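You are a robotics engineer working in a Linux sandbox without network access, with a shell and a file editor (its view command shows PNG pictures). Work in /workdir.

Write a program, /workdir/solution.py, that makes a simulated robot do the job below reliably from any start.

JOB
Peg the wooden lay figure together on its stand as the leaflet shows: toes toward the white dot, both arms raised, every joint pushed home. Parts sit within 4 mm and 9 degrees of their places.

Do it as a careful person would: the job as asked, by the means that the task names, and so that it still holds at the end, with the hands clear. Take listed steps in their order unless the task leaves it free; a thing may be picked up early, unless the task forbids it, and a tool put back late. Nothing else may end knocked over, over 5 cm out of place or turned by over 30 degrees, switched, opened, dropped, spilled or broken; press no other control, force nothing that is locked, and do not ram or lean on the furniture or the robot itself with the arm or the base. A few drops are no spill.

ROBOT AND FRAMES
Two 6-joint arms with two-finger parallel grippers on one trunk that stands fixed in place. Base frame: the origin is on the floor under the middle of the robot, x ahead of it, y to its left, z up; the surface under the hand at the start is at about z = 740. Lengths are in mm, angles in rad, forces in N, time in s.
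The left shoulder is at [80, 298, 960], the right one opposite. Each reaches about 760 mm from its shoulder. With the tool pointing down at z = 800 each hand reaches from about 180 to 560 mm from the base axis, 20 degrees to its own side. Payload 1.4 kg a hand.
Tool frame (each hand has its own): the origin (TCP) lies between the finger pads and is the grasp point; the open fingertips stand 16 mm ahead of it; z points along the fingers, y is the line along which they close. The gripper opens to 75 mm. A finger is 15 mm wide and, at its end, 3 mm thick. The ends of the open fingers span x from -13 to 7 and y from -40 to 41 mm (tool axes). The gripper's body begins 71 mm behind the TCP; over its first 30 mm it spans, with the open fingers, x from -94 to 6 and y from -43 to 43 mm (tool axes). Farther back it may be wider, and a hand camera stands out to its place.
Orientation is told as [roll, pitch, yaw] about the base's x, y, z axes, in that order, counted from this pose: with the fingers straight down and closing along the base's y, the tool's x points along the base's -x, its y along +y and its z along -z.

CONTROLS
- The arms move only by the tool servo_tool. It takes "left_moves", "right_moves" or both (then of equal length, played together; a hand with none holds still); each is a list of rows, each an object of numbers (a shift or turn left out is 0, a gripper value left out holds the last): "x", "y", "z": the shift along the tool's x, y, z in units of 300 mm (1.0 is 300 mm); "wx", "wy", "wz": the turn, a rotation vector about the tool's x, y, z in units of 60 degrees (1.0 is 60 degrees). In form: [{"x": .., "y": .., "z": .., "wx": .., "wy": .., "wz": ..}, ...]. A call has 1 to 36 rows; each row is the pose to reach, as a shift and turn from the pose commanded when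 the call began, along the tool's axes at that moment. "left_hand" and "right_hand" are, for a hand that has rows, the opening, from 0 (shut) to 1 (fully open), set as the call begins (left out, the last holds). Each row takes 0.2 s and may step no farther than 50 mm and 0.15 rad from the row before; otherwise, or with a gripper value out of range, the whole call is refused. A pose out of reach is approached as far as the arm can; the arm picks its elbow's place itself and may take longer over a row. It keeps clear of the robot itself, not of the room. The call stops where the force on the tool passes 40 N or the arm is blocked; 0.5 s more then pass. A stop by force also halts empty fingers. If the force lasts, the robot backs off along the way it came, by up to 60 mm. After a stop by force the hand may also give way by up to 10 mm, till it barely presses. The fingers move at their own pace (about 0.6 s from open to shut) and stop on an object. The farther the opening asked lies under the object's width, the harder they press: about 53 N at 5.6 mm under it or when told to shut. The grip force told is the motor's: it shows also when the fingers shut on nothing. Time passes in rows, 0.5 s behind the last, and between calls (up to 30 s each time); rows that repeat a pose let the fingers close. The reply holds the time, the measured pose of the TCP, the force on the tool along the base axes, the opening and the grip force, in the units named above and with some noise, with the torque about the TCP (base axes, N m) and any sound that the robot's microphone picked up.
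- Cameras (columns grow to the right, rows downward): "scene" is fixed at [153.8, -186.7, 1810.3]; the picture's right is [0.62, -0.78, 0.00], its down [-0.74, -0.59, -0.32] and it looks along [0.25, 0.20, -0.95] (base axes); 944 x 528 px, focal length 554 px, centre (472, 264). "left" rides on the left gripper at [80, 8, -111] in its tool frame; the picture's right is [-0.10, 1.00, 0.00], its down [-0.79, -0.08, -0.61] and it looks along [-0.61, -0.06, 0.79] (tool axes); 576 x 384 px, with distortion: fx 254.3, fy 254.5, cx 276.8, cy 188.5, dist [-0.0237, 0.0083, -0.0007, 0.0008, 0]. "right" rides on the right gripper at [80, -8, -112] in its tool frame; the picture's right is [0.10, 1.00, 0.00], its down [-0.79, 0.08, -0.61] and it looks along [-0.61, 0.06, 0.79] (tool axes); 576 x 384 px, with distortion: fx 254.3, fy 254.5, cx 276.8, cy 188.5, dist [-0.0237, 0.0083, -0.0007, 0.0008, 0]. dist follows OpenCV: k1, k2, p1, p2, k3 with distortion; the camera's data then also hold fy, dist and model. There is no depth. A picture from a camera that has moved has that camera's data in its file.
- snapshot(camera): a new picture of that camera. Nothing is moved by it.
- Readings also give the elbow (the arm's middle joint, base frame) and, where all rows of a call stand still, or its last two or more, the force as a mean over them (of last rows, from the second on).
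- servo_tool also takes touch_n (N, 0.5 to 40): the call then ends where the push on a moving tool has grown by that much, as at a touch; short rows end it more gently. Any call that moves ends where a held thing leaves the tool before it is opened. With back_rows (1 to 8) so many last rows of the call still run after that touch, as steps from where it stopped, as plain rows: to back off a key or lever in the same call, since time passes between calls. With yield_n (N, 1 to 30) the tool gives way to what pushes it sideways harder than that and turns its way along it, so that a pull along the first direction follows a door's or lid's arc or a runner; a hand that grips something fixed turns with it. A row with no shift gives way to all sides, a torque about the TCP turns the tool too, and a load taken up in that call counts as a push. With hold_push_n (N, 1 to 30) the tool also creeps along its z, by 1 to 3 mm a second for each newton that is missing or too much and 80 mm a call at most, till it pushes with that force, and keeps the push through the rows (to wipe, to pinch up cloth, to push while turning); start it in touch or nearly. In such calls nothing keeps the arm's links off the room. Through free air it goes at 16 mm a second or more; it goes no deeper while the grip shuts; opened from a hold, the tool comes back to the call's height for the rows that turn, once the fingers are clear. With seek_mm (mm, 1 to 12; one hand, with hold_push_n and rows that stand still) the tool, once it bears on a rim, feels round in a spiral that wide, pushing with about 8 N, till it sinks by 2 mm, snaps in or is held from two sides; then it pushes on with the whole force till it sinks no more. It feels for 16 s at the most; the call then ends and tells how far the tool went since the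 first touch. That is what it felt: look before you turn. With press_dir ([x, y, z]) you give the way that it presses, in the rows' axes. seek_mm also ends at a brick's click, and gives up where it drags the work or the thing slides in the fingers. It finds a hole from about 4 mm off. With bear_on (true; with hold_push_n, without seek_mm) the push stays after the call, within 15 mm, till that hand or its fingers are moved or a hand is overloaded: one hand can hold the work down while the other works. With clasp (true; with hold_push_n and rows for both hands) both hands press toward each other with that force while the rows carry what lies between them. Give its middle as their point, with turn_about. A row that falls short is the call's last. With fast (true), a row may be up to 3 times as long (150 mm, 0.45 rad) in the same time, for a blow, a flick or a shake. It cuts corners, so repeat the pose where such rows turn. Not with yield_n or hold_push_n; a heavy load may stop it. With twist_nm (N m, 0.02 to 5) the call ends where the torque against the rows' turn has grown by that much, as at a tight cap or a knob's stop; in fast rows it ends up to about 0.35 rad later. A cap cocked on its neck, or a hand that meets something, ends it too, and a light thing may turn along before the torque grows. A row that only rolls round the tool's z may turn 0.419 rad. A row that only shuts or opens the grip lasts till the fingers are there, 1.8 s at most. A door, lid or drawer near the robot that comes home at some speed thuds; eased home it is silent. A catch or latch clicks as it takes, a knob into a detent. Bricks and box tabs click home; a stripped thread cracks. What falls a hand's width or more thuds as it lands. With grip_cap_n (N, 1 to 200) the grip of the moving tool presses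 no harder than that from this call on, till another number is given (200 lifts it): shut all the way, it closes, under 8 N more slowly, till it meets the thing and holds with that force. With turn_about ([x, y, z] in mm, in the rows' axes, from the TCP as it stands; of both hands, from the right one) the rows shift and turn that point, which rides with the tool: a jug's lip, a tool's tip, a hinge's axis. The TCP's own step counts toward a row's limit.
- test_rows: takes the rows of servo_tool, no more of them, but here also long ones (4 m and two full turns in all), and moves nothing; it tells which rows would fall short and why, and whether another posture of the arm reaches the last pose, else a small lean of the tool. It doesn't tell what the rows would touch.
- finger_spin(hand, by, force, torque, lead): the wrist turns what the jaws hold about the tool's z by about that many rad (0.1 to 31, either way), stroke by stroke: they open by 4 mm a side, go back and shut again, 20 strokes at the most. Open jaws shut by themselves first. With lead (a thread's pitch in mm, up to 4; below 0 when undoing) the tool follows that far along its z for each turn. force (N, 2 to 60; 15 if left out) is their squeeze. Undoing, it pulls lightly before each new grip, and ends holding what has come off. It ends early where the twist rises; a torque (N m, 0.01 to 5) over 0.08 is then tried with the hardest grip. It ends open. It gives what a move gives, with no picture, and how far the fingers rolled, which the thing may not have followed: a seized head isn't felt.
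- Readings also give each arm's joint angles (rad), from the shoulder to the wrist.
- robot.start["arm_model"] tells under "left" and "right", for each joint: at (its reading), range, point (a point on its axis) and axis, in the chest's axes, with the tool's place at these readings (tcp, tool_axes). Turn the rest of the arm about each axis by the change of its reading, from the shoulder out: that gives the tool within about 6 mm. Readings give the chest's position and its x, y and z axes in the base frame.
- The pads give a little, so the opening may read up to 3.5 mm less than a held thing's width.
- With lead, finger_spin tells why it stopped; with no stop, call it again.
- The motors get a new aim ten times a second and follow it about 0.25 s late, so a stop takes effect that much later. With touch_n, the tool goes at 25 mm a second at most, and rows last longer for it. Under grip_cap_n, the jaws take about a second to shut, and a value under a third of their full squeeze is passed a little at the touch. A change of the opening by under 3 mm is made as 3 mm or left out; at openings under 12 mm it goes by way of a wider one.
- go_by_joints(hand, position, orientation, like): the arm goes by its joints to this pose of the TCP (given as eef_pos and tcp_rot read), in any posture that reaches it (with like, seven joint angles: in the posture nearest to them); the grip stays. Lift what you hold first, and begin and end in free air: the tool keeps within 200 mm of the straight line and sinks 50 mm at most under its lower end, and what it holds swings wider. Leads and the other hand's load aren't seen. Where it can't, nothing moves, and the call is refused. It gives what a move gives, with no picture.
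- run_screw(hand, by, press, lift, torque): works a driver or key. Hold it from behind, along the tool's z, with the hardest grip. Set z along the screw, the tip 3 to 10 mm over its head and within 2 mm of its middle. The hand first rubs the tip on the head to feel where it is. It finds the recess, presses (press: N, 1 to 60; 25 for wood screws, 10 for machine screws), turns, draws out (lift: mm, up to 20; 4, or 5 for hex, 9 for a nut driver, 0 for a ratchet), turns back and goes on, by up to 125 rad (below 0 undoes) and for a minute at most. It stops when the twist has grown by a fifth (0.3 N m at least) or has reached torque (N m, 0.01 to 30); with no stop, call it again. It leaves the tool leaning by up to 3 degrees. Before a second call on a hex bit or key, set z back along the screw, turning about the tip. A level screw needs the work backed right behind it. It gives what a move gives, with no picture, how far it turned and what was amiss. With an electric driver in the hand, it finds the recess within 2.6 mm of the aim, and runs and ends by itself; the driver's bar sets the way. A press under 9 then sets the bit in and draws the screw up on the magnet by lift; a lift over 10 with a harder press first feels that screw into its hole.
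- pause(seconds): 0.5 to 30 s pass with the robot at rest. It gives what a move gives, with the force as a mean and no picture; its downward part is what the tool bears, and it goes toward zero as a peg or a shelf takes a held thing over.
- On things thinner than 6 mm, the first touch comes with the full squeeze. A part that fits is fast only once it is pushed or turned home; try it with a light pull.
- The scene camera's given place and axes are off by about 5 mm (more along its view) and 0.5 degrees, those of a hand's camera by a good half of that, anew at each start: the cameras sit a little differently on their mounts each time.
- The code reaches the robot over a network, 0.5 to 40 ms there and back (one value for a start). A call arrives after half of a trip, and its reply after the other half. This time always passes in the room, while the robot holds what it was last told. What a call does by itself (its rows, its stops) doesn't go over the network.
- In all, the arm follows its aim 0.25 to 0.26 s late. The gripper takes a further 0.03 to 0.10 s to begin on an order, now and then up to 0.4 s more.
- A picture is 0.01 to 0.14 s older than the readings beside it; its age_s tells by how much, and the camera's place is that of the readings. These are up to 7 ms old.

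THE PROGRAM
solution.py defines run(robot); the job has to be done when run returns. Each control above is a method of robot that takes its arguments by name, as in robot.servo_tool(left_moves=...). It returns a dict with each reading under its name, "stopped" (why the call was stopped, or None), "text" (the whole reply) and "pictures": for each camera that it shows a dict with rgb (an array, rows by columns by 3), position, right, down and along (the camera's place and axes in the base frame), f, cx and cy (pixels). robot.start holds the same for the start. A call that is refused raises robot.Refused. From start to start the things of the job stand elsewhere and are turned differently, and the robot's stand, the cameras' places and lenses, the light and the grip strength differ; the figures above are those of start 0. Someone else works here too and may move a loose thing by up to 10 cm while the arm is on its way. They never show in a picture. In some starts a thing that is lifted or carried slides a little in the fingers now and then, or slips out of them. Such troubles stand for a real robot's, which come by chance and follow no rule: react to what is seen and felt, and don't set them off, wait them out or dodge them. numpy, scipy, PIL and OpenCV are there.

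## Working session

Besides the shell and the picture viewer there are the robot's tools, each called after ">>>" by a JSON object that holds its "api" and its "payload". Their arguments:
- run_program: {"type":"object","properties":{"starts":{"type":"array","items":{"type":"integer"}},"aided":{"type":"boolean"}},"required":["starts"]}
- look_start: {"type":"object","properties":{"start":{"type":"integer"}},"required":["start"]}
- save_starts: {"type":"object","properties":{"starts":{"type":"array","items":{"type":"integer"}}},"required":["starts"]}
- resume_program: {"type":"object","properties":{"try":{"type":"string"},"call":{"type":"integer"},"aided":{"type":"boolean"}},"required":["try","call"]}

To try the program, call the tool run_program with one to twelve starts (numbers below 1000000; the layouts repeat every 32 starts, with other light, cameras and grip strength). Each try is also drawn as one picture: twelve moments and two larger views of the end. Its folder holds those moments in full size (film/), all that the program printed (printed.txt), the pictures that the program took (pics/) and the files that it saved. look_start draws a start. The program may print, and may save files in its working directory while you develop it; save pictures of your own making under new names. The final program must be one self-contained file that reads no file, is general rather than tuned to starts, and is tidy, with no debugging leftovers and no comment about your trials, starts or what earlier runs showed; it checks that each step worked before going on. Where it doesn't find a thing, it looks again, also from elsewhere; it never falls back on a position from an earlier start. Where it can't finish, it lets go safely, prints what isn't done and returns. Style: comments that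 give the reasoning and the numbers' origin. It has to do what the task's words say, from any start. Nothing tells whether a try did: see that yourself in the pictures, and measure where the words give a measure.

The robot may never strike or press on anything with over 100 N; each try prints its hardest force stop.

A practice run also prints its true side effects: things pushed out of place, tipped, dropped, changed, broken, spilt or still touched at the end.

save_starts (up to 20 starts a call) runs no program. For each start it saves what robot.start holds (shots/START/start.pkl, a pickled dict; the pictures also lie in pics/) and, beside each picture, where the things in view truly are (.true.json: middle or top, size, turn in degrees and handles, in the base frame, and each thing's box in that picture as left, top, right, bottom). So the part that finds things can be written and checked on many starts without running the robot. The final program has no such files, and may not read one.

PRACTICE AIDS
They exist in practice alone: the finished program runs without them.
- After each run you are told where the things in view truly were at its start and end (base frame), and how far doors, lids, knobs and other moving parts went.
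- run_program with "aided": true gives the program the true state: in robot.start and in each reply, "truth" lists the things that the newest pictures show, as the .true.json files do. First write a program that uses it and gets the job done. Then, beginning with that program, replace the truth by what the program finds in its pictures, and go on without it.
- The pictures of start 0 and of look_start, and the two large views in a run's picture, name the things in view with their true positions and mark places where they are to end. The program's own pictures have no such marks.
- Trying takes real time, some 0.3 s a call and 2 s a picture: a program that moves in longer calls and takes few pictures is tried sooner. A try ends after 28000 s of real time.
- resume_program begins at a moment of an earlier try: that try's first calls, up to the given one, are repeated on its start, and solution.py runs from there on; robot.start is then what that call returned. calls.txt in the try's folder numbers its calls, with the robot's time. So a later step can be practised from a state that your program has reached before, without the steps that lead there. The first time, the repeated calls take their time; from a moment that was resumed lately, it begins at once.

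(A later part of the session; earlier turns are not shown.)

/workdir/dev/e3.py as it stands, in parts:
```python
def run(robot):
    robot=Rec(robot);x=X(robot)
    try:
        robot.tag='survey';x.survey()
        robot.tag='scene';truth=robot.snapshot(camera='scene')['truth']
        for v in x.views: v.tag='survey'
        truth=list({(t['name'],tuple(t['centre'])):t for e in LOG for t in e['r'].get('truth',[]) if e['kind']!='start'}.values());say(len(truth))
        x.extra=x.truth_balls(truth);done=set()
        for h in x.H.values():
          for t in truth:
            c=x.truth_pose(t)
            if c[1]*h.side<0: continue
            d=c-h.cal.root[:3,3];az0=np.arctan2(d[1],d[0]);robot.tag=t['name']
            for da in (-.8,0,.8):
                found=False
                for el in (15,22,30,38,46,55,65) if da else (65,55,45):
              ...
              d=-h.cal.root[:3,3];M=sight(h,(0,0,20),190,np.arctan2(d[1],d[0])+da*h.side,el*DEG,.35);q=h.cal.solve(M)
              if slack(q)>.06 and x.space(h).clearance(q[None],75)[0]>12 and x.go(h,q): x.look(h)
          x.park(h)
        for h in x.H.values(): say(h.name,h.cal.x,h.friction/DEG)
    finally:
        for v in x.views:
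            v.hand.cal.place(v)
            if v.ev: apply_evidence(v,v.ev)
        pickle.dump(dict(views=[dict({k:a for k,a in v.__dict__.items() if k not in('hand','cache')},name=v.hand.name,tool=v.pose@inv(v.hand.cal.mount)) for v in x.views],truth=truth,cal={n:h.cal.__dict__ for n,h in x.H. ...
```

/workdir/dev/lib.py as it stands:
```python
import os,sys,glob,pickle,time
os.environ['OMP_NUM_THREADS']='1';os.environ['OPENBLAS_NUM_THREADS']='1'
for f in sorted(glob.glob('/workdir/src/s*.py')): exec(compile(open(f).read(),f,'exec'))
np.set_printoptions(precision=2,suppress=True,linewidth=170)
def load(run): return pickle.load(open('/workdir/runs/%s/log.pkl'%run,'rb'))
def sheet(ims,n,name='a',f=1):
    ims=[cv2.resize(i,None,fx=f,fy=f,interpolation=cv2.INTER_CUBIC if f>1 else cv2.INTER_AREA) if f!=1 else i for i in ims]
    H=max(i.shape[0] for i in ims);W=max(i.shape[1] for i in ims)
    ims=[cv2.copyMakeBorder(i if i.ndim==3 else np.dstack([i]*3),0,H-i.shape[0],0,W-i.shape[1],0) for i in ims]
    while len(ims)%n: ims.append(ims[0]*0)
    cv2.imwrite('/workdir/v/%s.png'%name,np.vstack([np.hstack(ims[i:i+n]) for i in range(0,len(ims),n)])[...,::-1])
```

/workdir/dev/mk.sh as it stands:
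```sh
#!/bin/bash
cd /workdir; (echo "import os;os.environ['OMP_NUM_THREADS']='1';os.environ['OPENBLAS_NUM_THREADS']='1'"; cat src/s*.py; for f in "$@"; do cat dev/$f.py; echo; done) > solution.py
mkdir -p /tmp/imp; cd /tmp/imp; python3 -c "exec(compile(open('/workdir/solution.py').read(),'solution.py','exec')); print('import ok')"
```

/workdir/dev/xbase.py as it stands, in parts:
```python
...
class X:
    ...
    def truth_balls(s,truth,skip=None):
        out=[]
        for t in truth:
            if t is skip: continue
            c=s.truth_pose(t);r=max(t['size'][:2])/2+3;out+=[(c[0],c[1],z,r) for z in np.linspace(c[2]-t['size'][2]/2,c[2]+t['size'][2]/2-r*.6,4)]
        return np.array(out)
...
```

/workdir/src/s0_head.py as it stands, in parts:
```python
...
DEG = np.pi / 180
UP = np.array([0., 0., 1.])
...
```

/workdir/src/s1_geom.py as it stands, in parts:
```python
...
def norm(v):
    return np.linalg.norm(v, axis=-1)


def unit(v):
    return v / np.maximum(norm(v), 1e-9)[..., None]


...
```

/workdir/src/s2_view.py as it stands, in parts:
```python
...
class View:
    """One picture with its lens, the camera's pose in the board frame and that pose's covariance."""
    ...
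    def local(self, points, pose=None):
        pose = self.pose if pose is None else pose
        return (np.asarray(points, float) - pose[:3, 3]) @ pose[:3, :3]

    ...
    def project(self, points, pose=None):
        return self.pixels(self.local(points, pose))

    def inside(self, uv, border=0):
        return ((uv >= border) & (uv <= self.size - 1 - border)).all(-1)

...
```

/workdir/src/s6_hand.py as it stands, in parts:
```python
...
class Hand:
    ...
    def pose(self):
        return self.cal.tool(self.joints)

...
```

View /workdir/v/a.png

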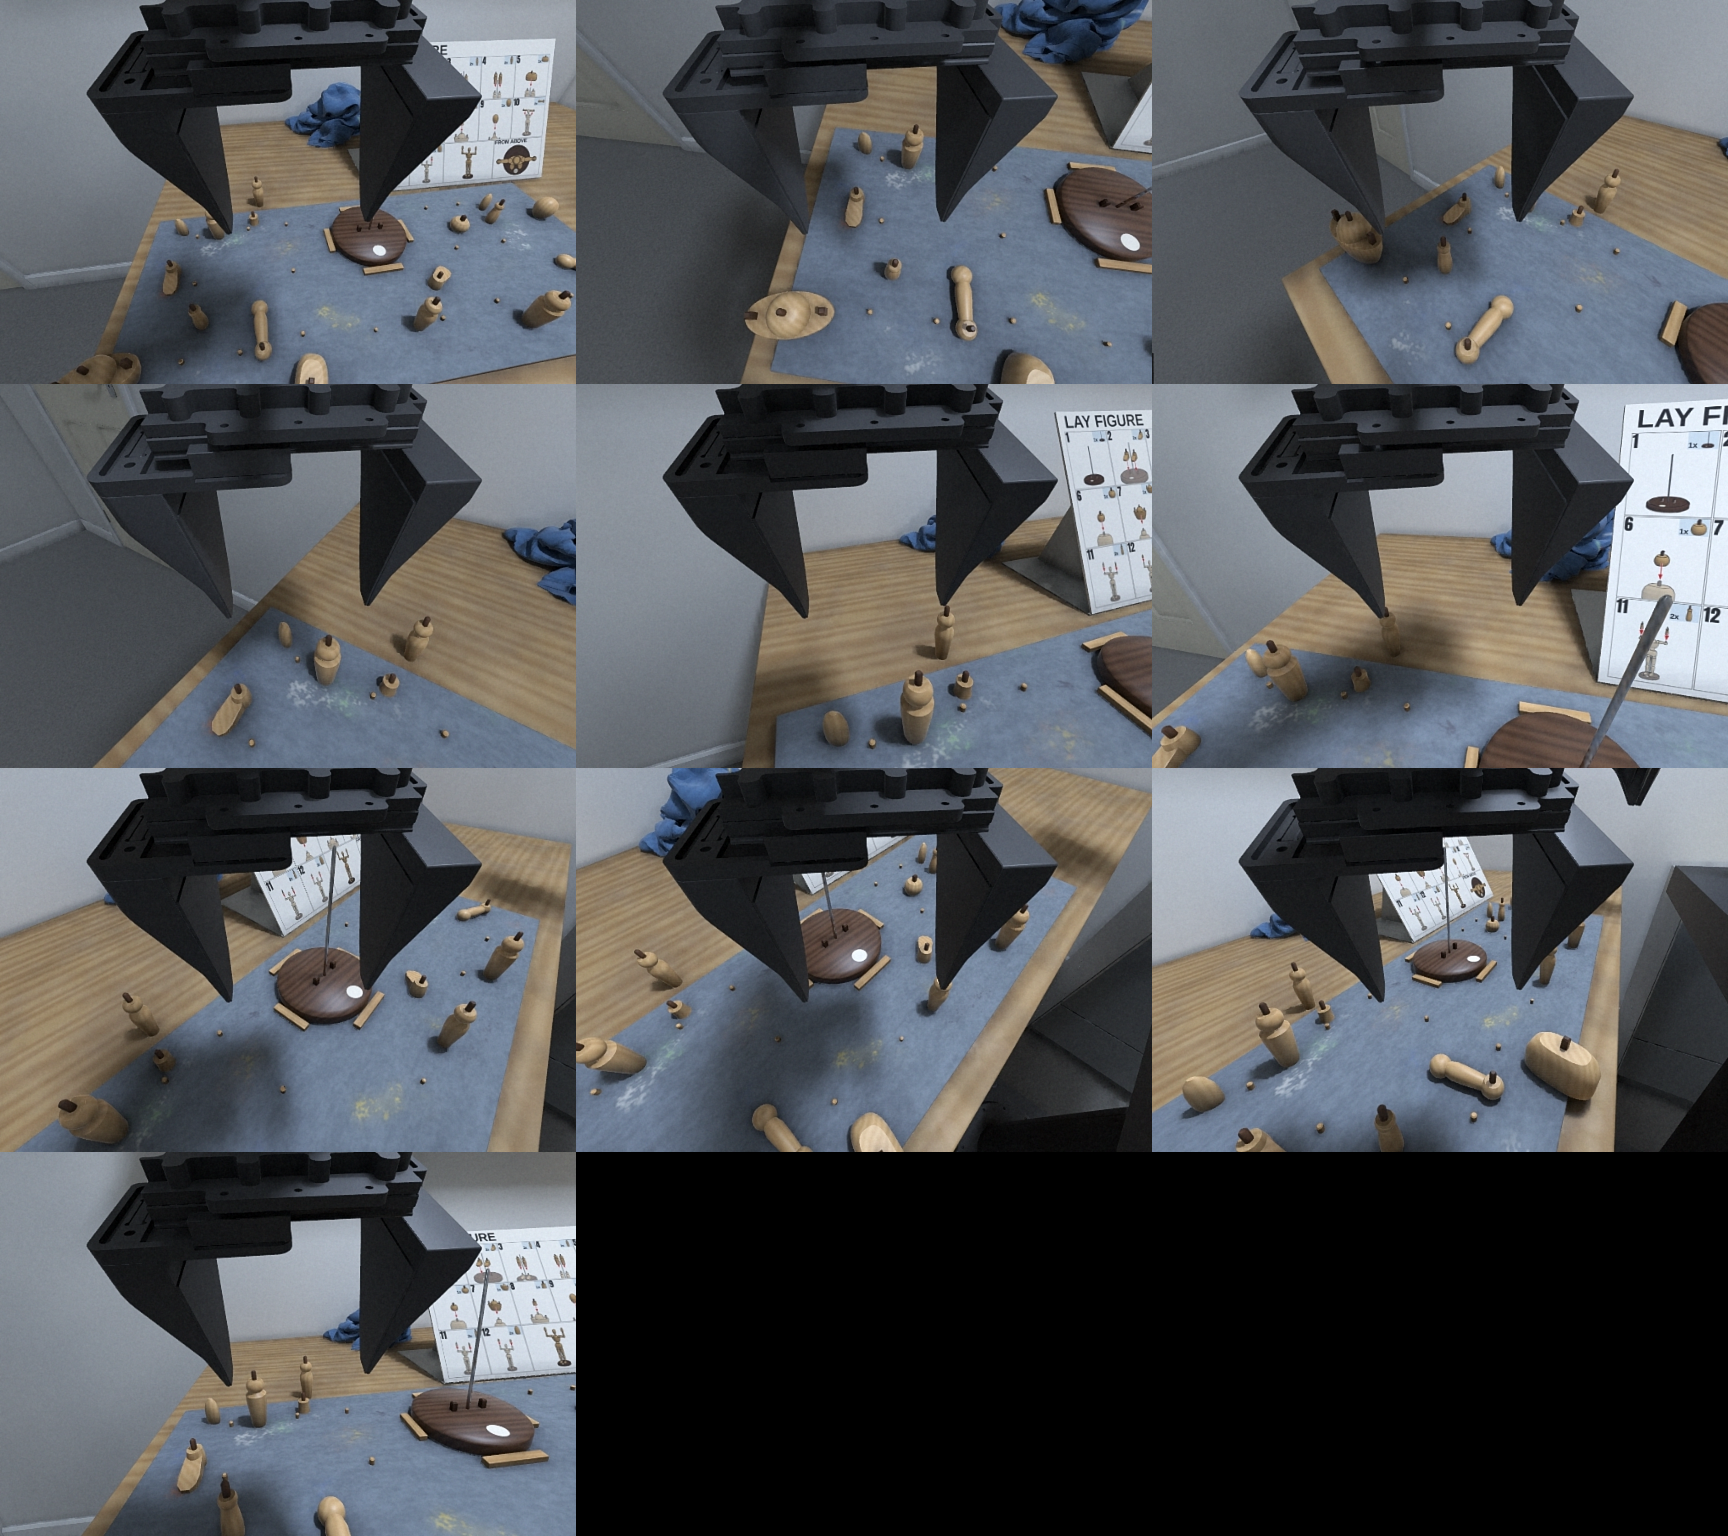

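```bash
cd /workdir; python3 - <<'E'
s=open('dev/e3.py').read()
s=s.replace("x.extra=x.truth_balls(truth)","alltruth=truth;truth=[t for t in truth if t['name'] not in ('figure stand','figure board') and t['name'].startswith('figure')];x.extra=x.truth_balls(truth)")
s=s.replace("truth=truth,cal","truth=alltruth,cal")
open('dev/e3.py','w').write(s)
E
python3 - <<'E'
import pickle
D=pickle.load(open('/workdir/runs/006_start3/views.pkl','rb'))
for t in D['truth'][16:]: print(t)
E
dev/mk.sh rec xbase e3
```

```text
{'name': 'figure leaflet', 'centre': [765.0, -221.0, 873.0], 'size': [420.0, 193.0, 265.0], 'yaw': -90.0, 'tilt': 0, 'foot_top_z': [740.0, 1005.0]}
{'name': 'figure stand', 'centre': [558.0, 80.0, 844.0], 'size': [128.0, 128.0, 187.0], 'yaw': -90.0, 'tilt': 0, 'foot_top_z': [751.0, 938.0]}
{'name': 'figure board', 'centre': [498.0, 80.0, 749.0], 'size': [760.0, 320.0, 18.0], 'yaw': -90.0, 'tilt': 0, 'foot_top_z': [740.0, 758.0]}
{'name': 'figure hand', 'centre': [423.0, -129.0, 769.0], 'size': [22.0, 14.0, 36.0], 'yaw': -153.0, 'tilt': 0, 'foot_top_z': [751.0, 787.0]}
import ok
```

>>> {"api": "run_program", "payload": {"starts": [0,3], "aided": true}}

```text
start 0: the program ran to its end; ended at 249 s after 143 calls; force stops 0; side effects: none; picture: runs/007_start0/film.png
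truly, at the start (base frame, mm): figure foot middle [470.0, 405.0, 767.0], turned -90.0 degrees; figure foot middle [410.0, 1.0, 767.0], turned 33.0 degrees; figure shin middle [635.0, 268.0, 777.0], turned 5.0 degrees; figure shin middle [350.0, 65.0, 788.0], turned -87.0 degrees; figure thigh middle [551.0, 342.0, 790.0], turned -38.0 degrees; figure thigh middle [331.0, -84.0, 790.0], turned 55.0 degrees; figure pelvis middle [301.0, 221.0, 775.0], turned 165.0 degrees; figure waist ball middle [500.0, -91.0, 768.0], turned -3.0 degrees; figure torso middle [339.0, 443.0, 786.0], turned -79.0 degrees; figure neck middle [575.0, 279.0, 765.0], turned -2.0 degrees; figure head middle [504.0, -266.0, 773.0], turned 149.0 degrees; figure arm middle [376.0, 272.0, 766.0], turned -177.0 degrees; figure arm middle [390.0, -234.0, 766.0], turned -118.0 degrees; figure forearm middle [396.0, 351.0, 779.0], turned -102.0 degrees; figure forearm middle [506.0, -161.0, 779.0], turned -2.0 degrees; figure hand middle [568.0, 407.0, 769.0], turned 62.0 degrees
truly, at the end (base frame, mm): figure foot middle [470.0, 405.0, 767.0], turned -90.0 degrees; figure foot middle [410.0, 1.0, 767.0], turned 33.0 degrees; figure shin middle [635.0, 268.0, 777.0], turned 5.0 degrees; figure shin middle [350.0, 65.0, 788.0], turned -87.0 degrees; figure thigh middle [551.0, 342.0, 790.0], turned -38.0 degrees; figure thigh middle [331.0, -84.0, 790.0], turned 55.0 degrees; figure pelvis middle [301.0, 221.0, 775.0], turned 165.0 degrees; figure waist ball middle [500.0, -91.0, 768.0], turned -3.0 degrees; figure torso middle [339.0, 443.0, 786.0], turned -79.0 degrees; figure neck middle [575.0, 279.0, 765.0], turned -2.0 degrees; figure head middle [504.0, -266.0, 773.0], turned 149.0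 degrees; figure arm middle [376.0, 272.0, 766.0], turned -177.0 degrees; figure arm middle [390.0, -234.0, 766.0], turned -118.0 degrees; figure forearm middle [396.0, 351.0, 779.0], turned -102.0 degrees; figure forearm middle [506.0, -161.0, 779.0], turned -2.0 degrees; figure hand middle [568.0, 407.0, 769.0], turned 62.0 degrees

start 3: the program ran to its end; ended at 206 s after 125 calls; force stops 0; side effects: none; picture: runs/007_start3/film.png
truly, at the start (base frame, mm): figure foot middle [458.0, 325.0, 767.0], turned -96.0 degrees; figure foot middle [528.0, -257.0, 767.0], turned -52.0 degrees; figure shin middle [540.0, 418.0, 788.0], turned 160.0 degrees; figure shin middle [525.0, -112.0, 788.0], turned 35.0 degrees; figure thigh middle [597.0, 451.0, 790.0], turned -55.0 degrees; figure thigh middle [435.0, 98.0, 790.0], turned 26.0 degrees; figure pelvis middle [340.0, -114.0, 775.0], turned 158.0 degrees; figure waist ball middle [452.0, -55.0, 768.0], turned -151.0 degrees; figure torso middle [605.0, 324.0, 786.0], turned 165.0 degrees; figure neck middle [597.0, 257.0, 765.0], turned -114.0 degrees; figure head middle [520.0, -20.0, 773.0], turned -176.0 degrees; figure arm middle [696.0, 208.0, 755.0], turned 61.0 degrees; figure arm middle [429.0, -3.0, 766.0], turned -9.0 degrees; figure forearm middle [547.0, 190.0, 779.0], turned 149.0 degrees; figure forearm middle [583.0, -263.0, 779.0], turned 148.0 degrees; figure hand middle [395.0, 423.0, 769.0], turned -119.0 degrees
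truly, at the end (base frame, mm): figure foot middle [458.0, 325.0, 767.0], turned -96.0 degrees; figure foot middle [528.0, -257.0, 767.0], turned -52.0 degrees; figure shin middle [540.0, 418.0, 788.0], turned 160.0 degrees; figure shin middle [525.0, -112.0, 788.0], turned 35.0 degrees; figure thigh middle [597.0, 451.0, 790.0], turned -55.0 degrees; figure thigh middle [435.0, 98.0, 790.0], turned 26.0 degrees; figure pelvis middle [340.0, -114.0, 775.0], turned 158.0 degrees; figure waist ball middle [452.0, -55.0, 768.0], turned -151.0 degrees; figure torso middle [605.0, 324.0, 786.0], turned 165.0 degrees; figure neck middle [597.0, 257.0, 765.0], turned -114.0 degrees; figure head middle [520.0, -20.0, 773.0], turned -176.0 degrees; figure arm middle [696.0, 208.0, 755.0], turned 61.0 degrees; figure arm middle [429.0, -3.0, 766.0], turned -9.0 degrees; figure forearm middle [547.0, 190.0, 779.0], turned 149.0 degrees; figure forearm middle [583.0, -263.0, 779.0], turned 148.0 degrees; figure hand middle [395.0, 423.0, 769.0], turned -119.0 degrees
```

```bash
cd /workdir; ls runs/007_start0 runs/007_start3; sed -n 19,200p runs/007_start0/out.txt | awk '{printf "%s; ", $0}' | cut -c1-3000
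```

```text
runs/007_start0:
calls.txt
film
film.png
out.txt
pics
printed.txt
solution.py
views.pkl

runs/007_start3:
calls.txt
film
film.png
out.txt
pics
printed.txt
solution.py
views.pkl
19; figure foot -0.8 38 150 True; figure foot 0 65 150 False; figure foot 0.8 30 110 False; figure shin -0.8 38 150 False; figure shin 0 45 150 False; figure shin 0.8 15 110 False; figure thigh -0.8 15 130 False; figure thigh 0 55 110 False; figure thigh 0.8 15 110 False; figure pelvis -0.8 15 130 False; figure pelvis 0 65 150 True; figure pelvis 0.8 30 110 True; figure neck -0.8 30 150 False; figure neck 0 55 130 False; figure neck 0.8 15 150 False; figure arm -0.8 15 130 False; figure arm 0 65 130 True; figure arm 0.8 15 150 False; figure forearm -0.8 30 150 True; figure forearm 0 65 150 True; figure forearm 0.8 30 110 False; figure hand 0 55 130 False; figure hand 0.8 22 130 False; figure foot -0.8 15 110 False; figure foot 0 55 150 True; figure foot 0.8 15 130 False; figure shin -0.8 15 110 False; figure shin 0 65 110 False; figure shin 0.8 22 110 True; figure thigh -0.8 15 110 True; figure thigh 0 65 110 False; figure thigh 0.8 15 110 False; figure waist ball -0.8 15 110 False; figure waist ball 0 65 150 True; figure waist ball 0.8 15 110 False; figure head -0.8 15 130 False; figure head 0 65 130 False; figure head 0.8 15 110 False; figure arm -0.8 15 110 False; figure arm 0 65 130 False; figure arm 0.8 15 110 True; figure forearm -0.8 15 110 False; figure forearm 0 65 150 True; figure forearm 0.8 15 110 False; figure hand -0.8 15 110 False; figure hand 0 55 130 False; figure hand 0.8 30 130 False; left [  7.14 -27.17  -2.49   0.06  -0.6   -0.39  -0.     0.01  -0.54   0.26  -0.58  -3.65   0.05   0.09   0.64   0.84   0.09   0.05   0.01   0.04   0.08   0.09   0.07   0.42;    0.3    0.23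   0.09  -0.07] [[-0.02  0.15  0.36  0.86  0.73  0.44];  [ 0.1   0.3   0.01  0.64  0.61  0.77]]; right [ 20.02 -28.92  -2.7   -0.35  -0.63   0.4    0.     0.65  -0.36   3.38   1.27  -0.86   0.01   0.05   0.51   0.9    0.08   0.05   0.02   0.03   0.05   0.04   0.44   0.54;    0.72  -0.05   0.03  -0.03] [[-0.    0.29  0.29  0.83  0.66  0.51];  [ 0.09  0.36  0.06  0.67  0.65  0.57]]; 
```

```bash
cd /workdir; cat >> dev/lib.py <<'E'
def views(run):
    D=pickle.load(open('/workdir/runs/%s/views.pkl'%run,'rb'));out=[]
    for d in D['views']:
        v=View.__new__(View);v.__dict__.update(d);v.cache={};out.append(v)
    D['views']=out;return D
def tpose(D,t):
    st=[u for u in D['truth'] if u['name']=='figure board'][0]
    return np.array(t['centre'])-[st['centre'][0]+65,st['centre'][1],751]
def crop(v,c,r,n=300):
    """upright virtual pinhole view toward c, half width r mm"""
    eye=v.pose[:3,3];d=c-eye;L=norm(d);d=d/L;right=unit(np.cross(d,UP));down=np.cross(d,right)
    g=(np.arange(n)-(n-1)/2)/(n/2)*r;P=c+g[None,:,None]*right+g[:,None,None]*down
    uv=v.project(P).astype(np.float32)
    return cv2.remap(v.rgb,uv[...,0],uv[...,1],cv2.INTER_CUBIC),(lambda Q:(lambda q:np.stack([q@right,q@down],-1)/(q@d)[...,None]*L/r*(n/2)+(n-1)/2)(Q-eye))
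E
cat > /tmp/a.py <<'E'
exec(open('/workdir/dev/lib.py').read())
names=sys.argv[1:];ims=[]
for name in names:
  row=[]
  for run in ('007_start0','007_start3'):
    D=views(run)
    for v in D['views']:
        if v.tag!='figure '+name: continue
        t=min([t for t in D['truth'] if t['name']==v.tag],key=lambda t:norm(tpose(D,t)-v.pose[:3,3]))
        c=tpose(D,t);im,_=crop(v,c,max(t['size'])*.7,260);row.append((c[2]-v.pose[2,3],im))
  row=[im for _,im in sorted(row,key=lambda a:-a[0])]
  row=row[:4]+row[-2:] if len(row)>=6 else row+[row[0]*0]*(6-len(row))
  ims+=row
sheet(ims,6,'a')
E
python3 /tmp/a.py foot shin thigh pelvis "waist ball" torso
```

```text
Traceback (most recent call last):
  File "/tmp/a.py", line 12, in <module>
    row=row[:4]+row[-2:] if len(row)>=6 else row+[row[0]*0]*(6-len(row))
                                                  ~~~^^^
IndexError: list index out of range
```

View /workdir/v/a.png

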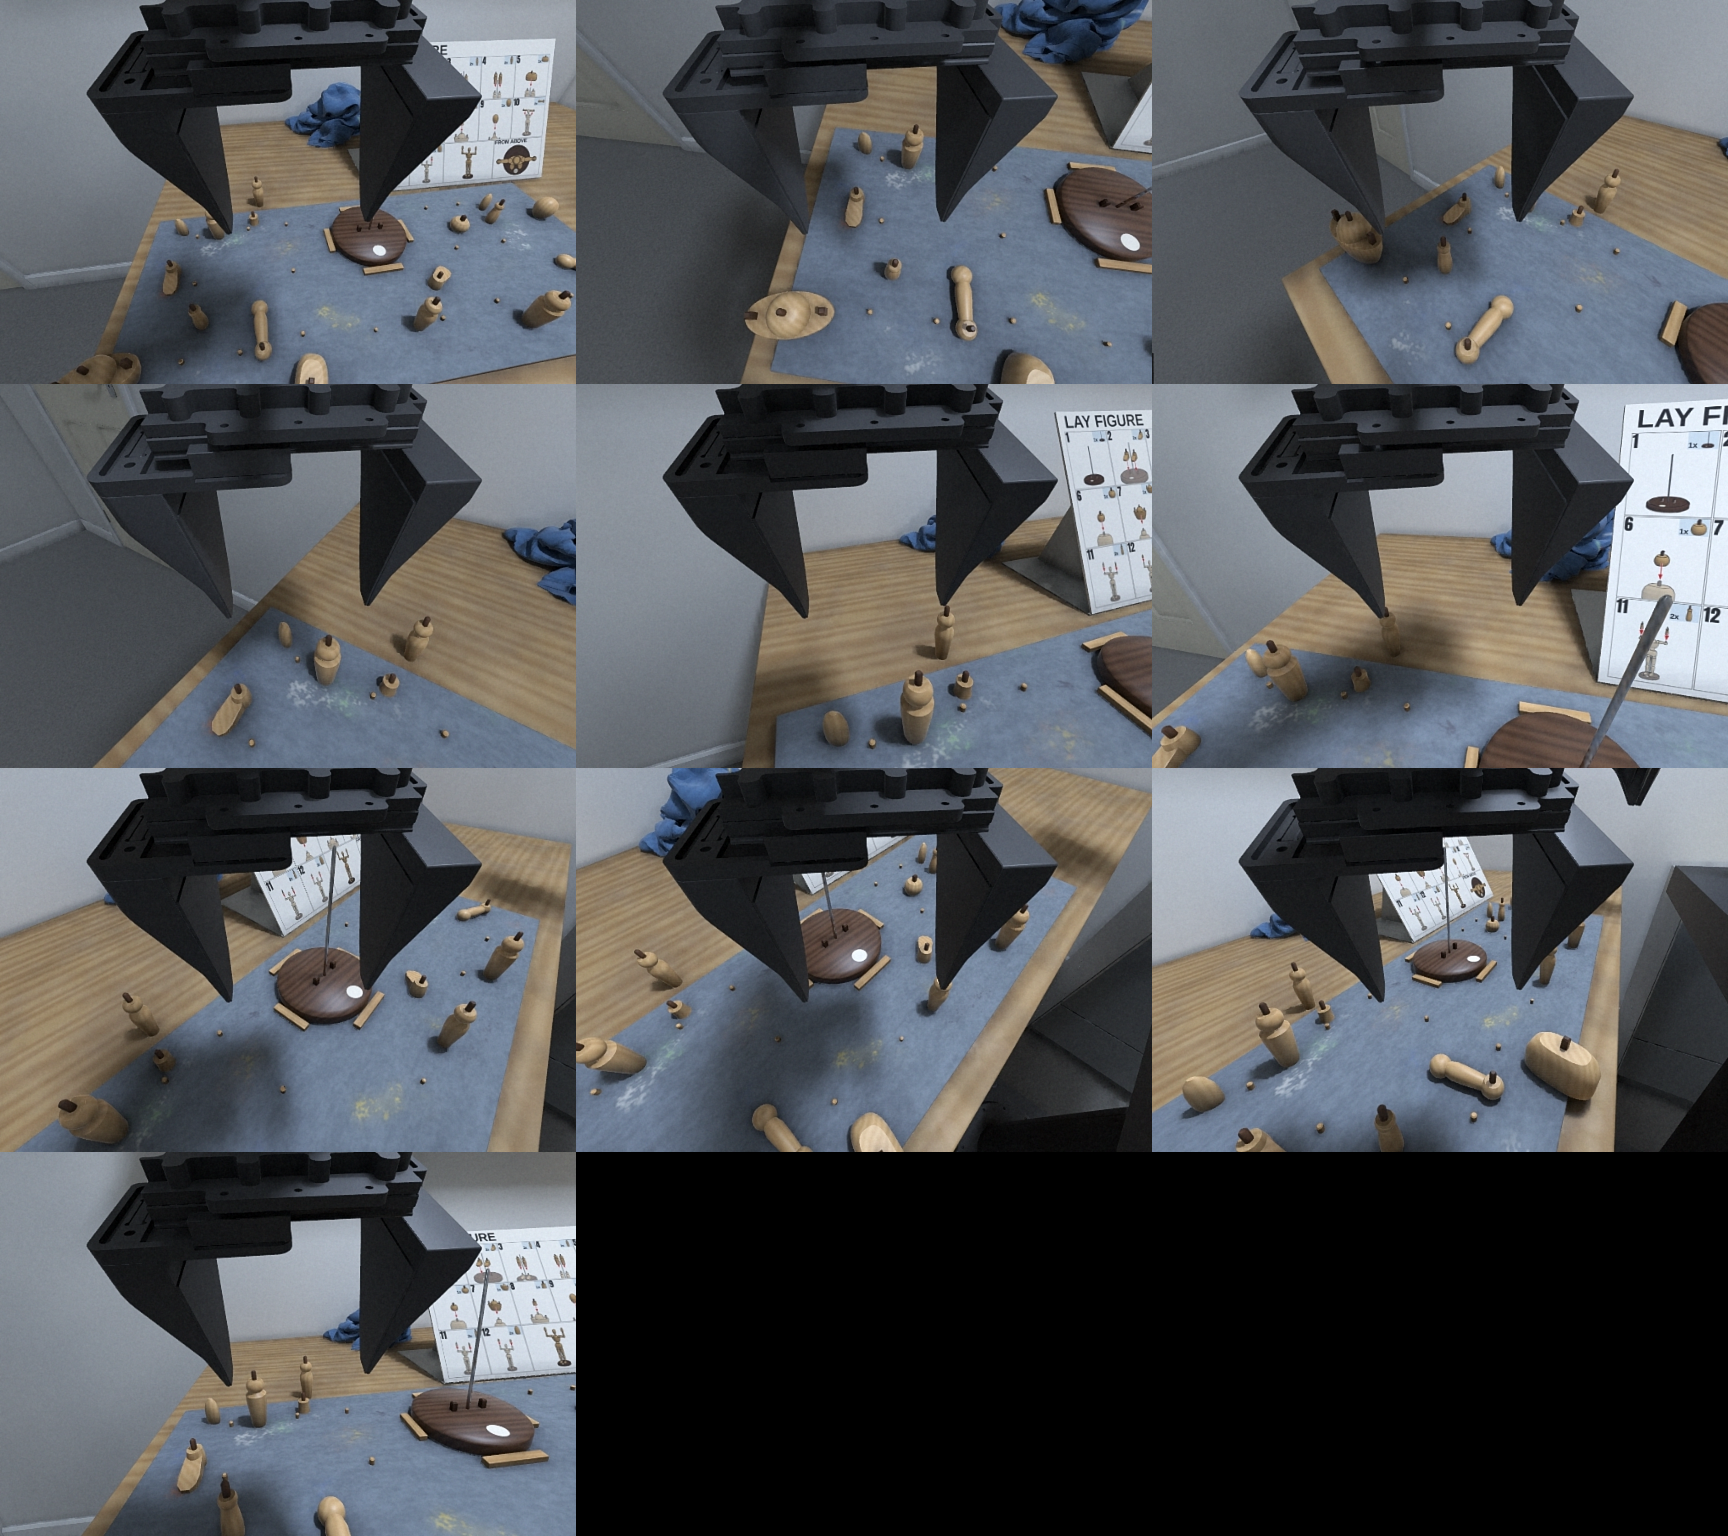

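```bash
cd /workdir; cat > /tmp/a.py <<'E'
exec(open('/workdir/dev/lib.py').read())
names=sys.argv[1:];ims=[]
DS=[views(r) for r in ('007_start0','007_start3')]
for name in names:
  row=[]
  for D in DS:
    for v in D['views']:
      for t in D['truth']:
        if t['name']!='figure '+name: continue
        c=tpose(D,t);uv=v.project(c);L=norm(c-v.pose[:3,3])
        if v.local(c)[2]<20 or not v.inside(uv,35) or uv[1]>160: continue
        im,_=crop(v,c,max(t['size'])*.68,240);el=np.arcsin((v.pose[2,3]-c[2])/L)/DEG
        cv2.putText(im,'%d %d'%(L,el),(2,12),0,.4,(255,255,255));row.append((L,el,im))
  row=sorted(sorted(row,key=lambda a:a[0])[:9],key=lambda a:a[1]);row=[r[2] for r in row]
  row=row[:4]+row[-2:] if len(row)>=6 else row+[row[0]*0]*(6-len(row))
  ims+=row
sheet(ims,6,'a')
E
rm v/a.png; python3 /tmp/a.py foot shin thigh pelvis "waist ball" torso
```

```text
(no output)
```

View /workdir/v/a.png

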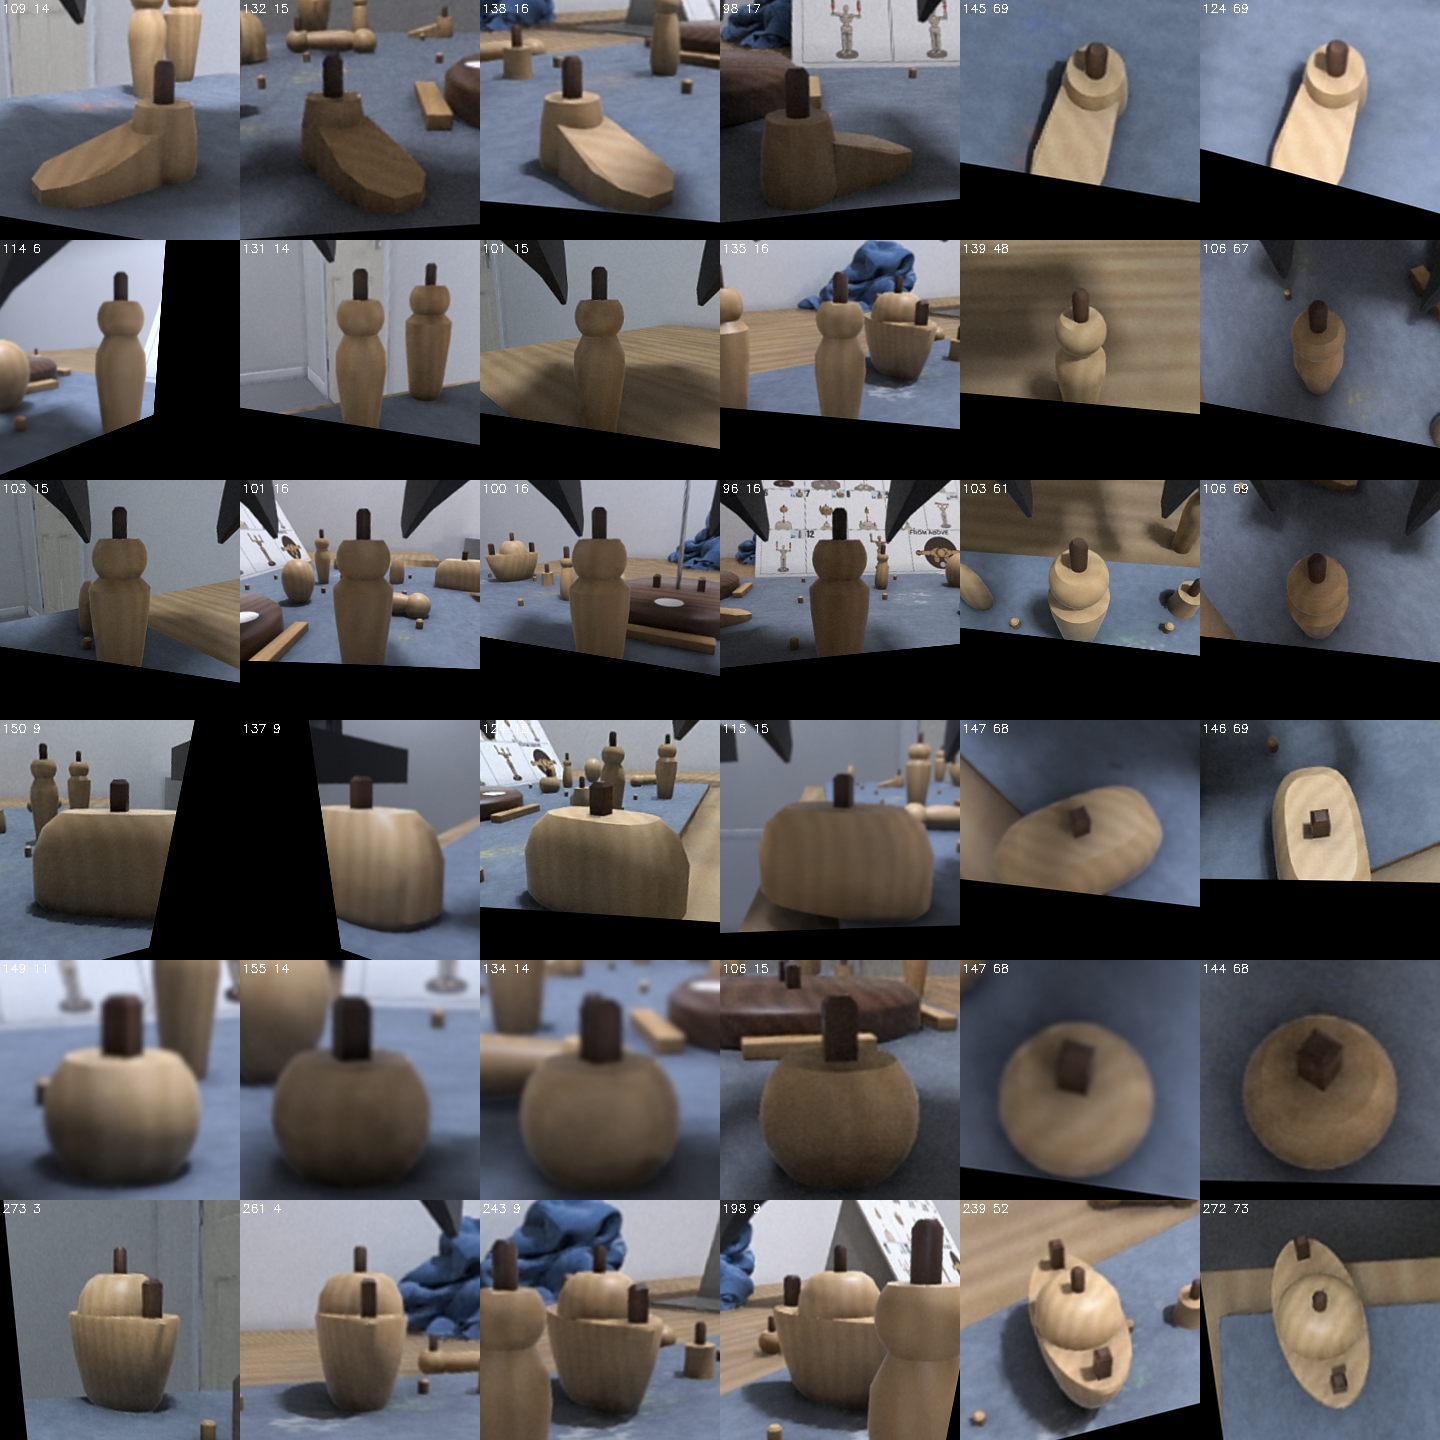

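```bash
cd /workdir; rm v/a.png; sed -i 's/max(t\[.size.\])\*.68/(max(t["size"])*.68 if name!="stand" else 45)/; s/c=tpose(D,t);uv/c=tpose(D,t)-[0,0,70*(name=="stand")];uv/' /tmp/a.py; python3 /tmp/a.py neck head arm forearm hand stand
```

```text
(no output)
```

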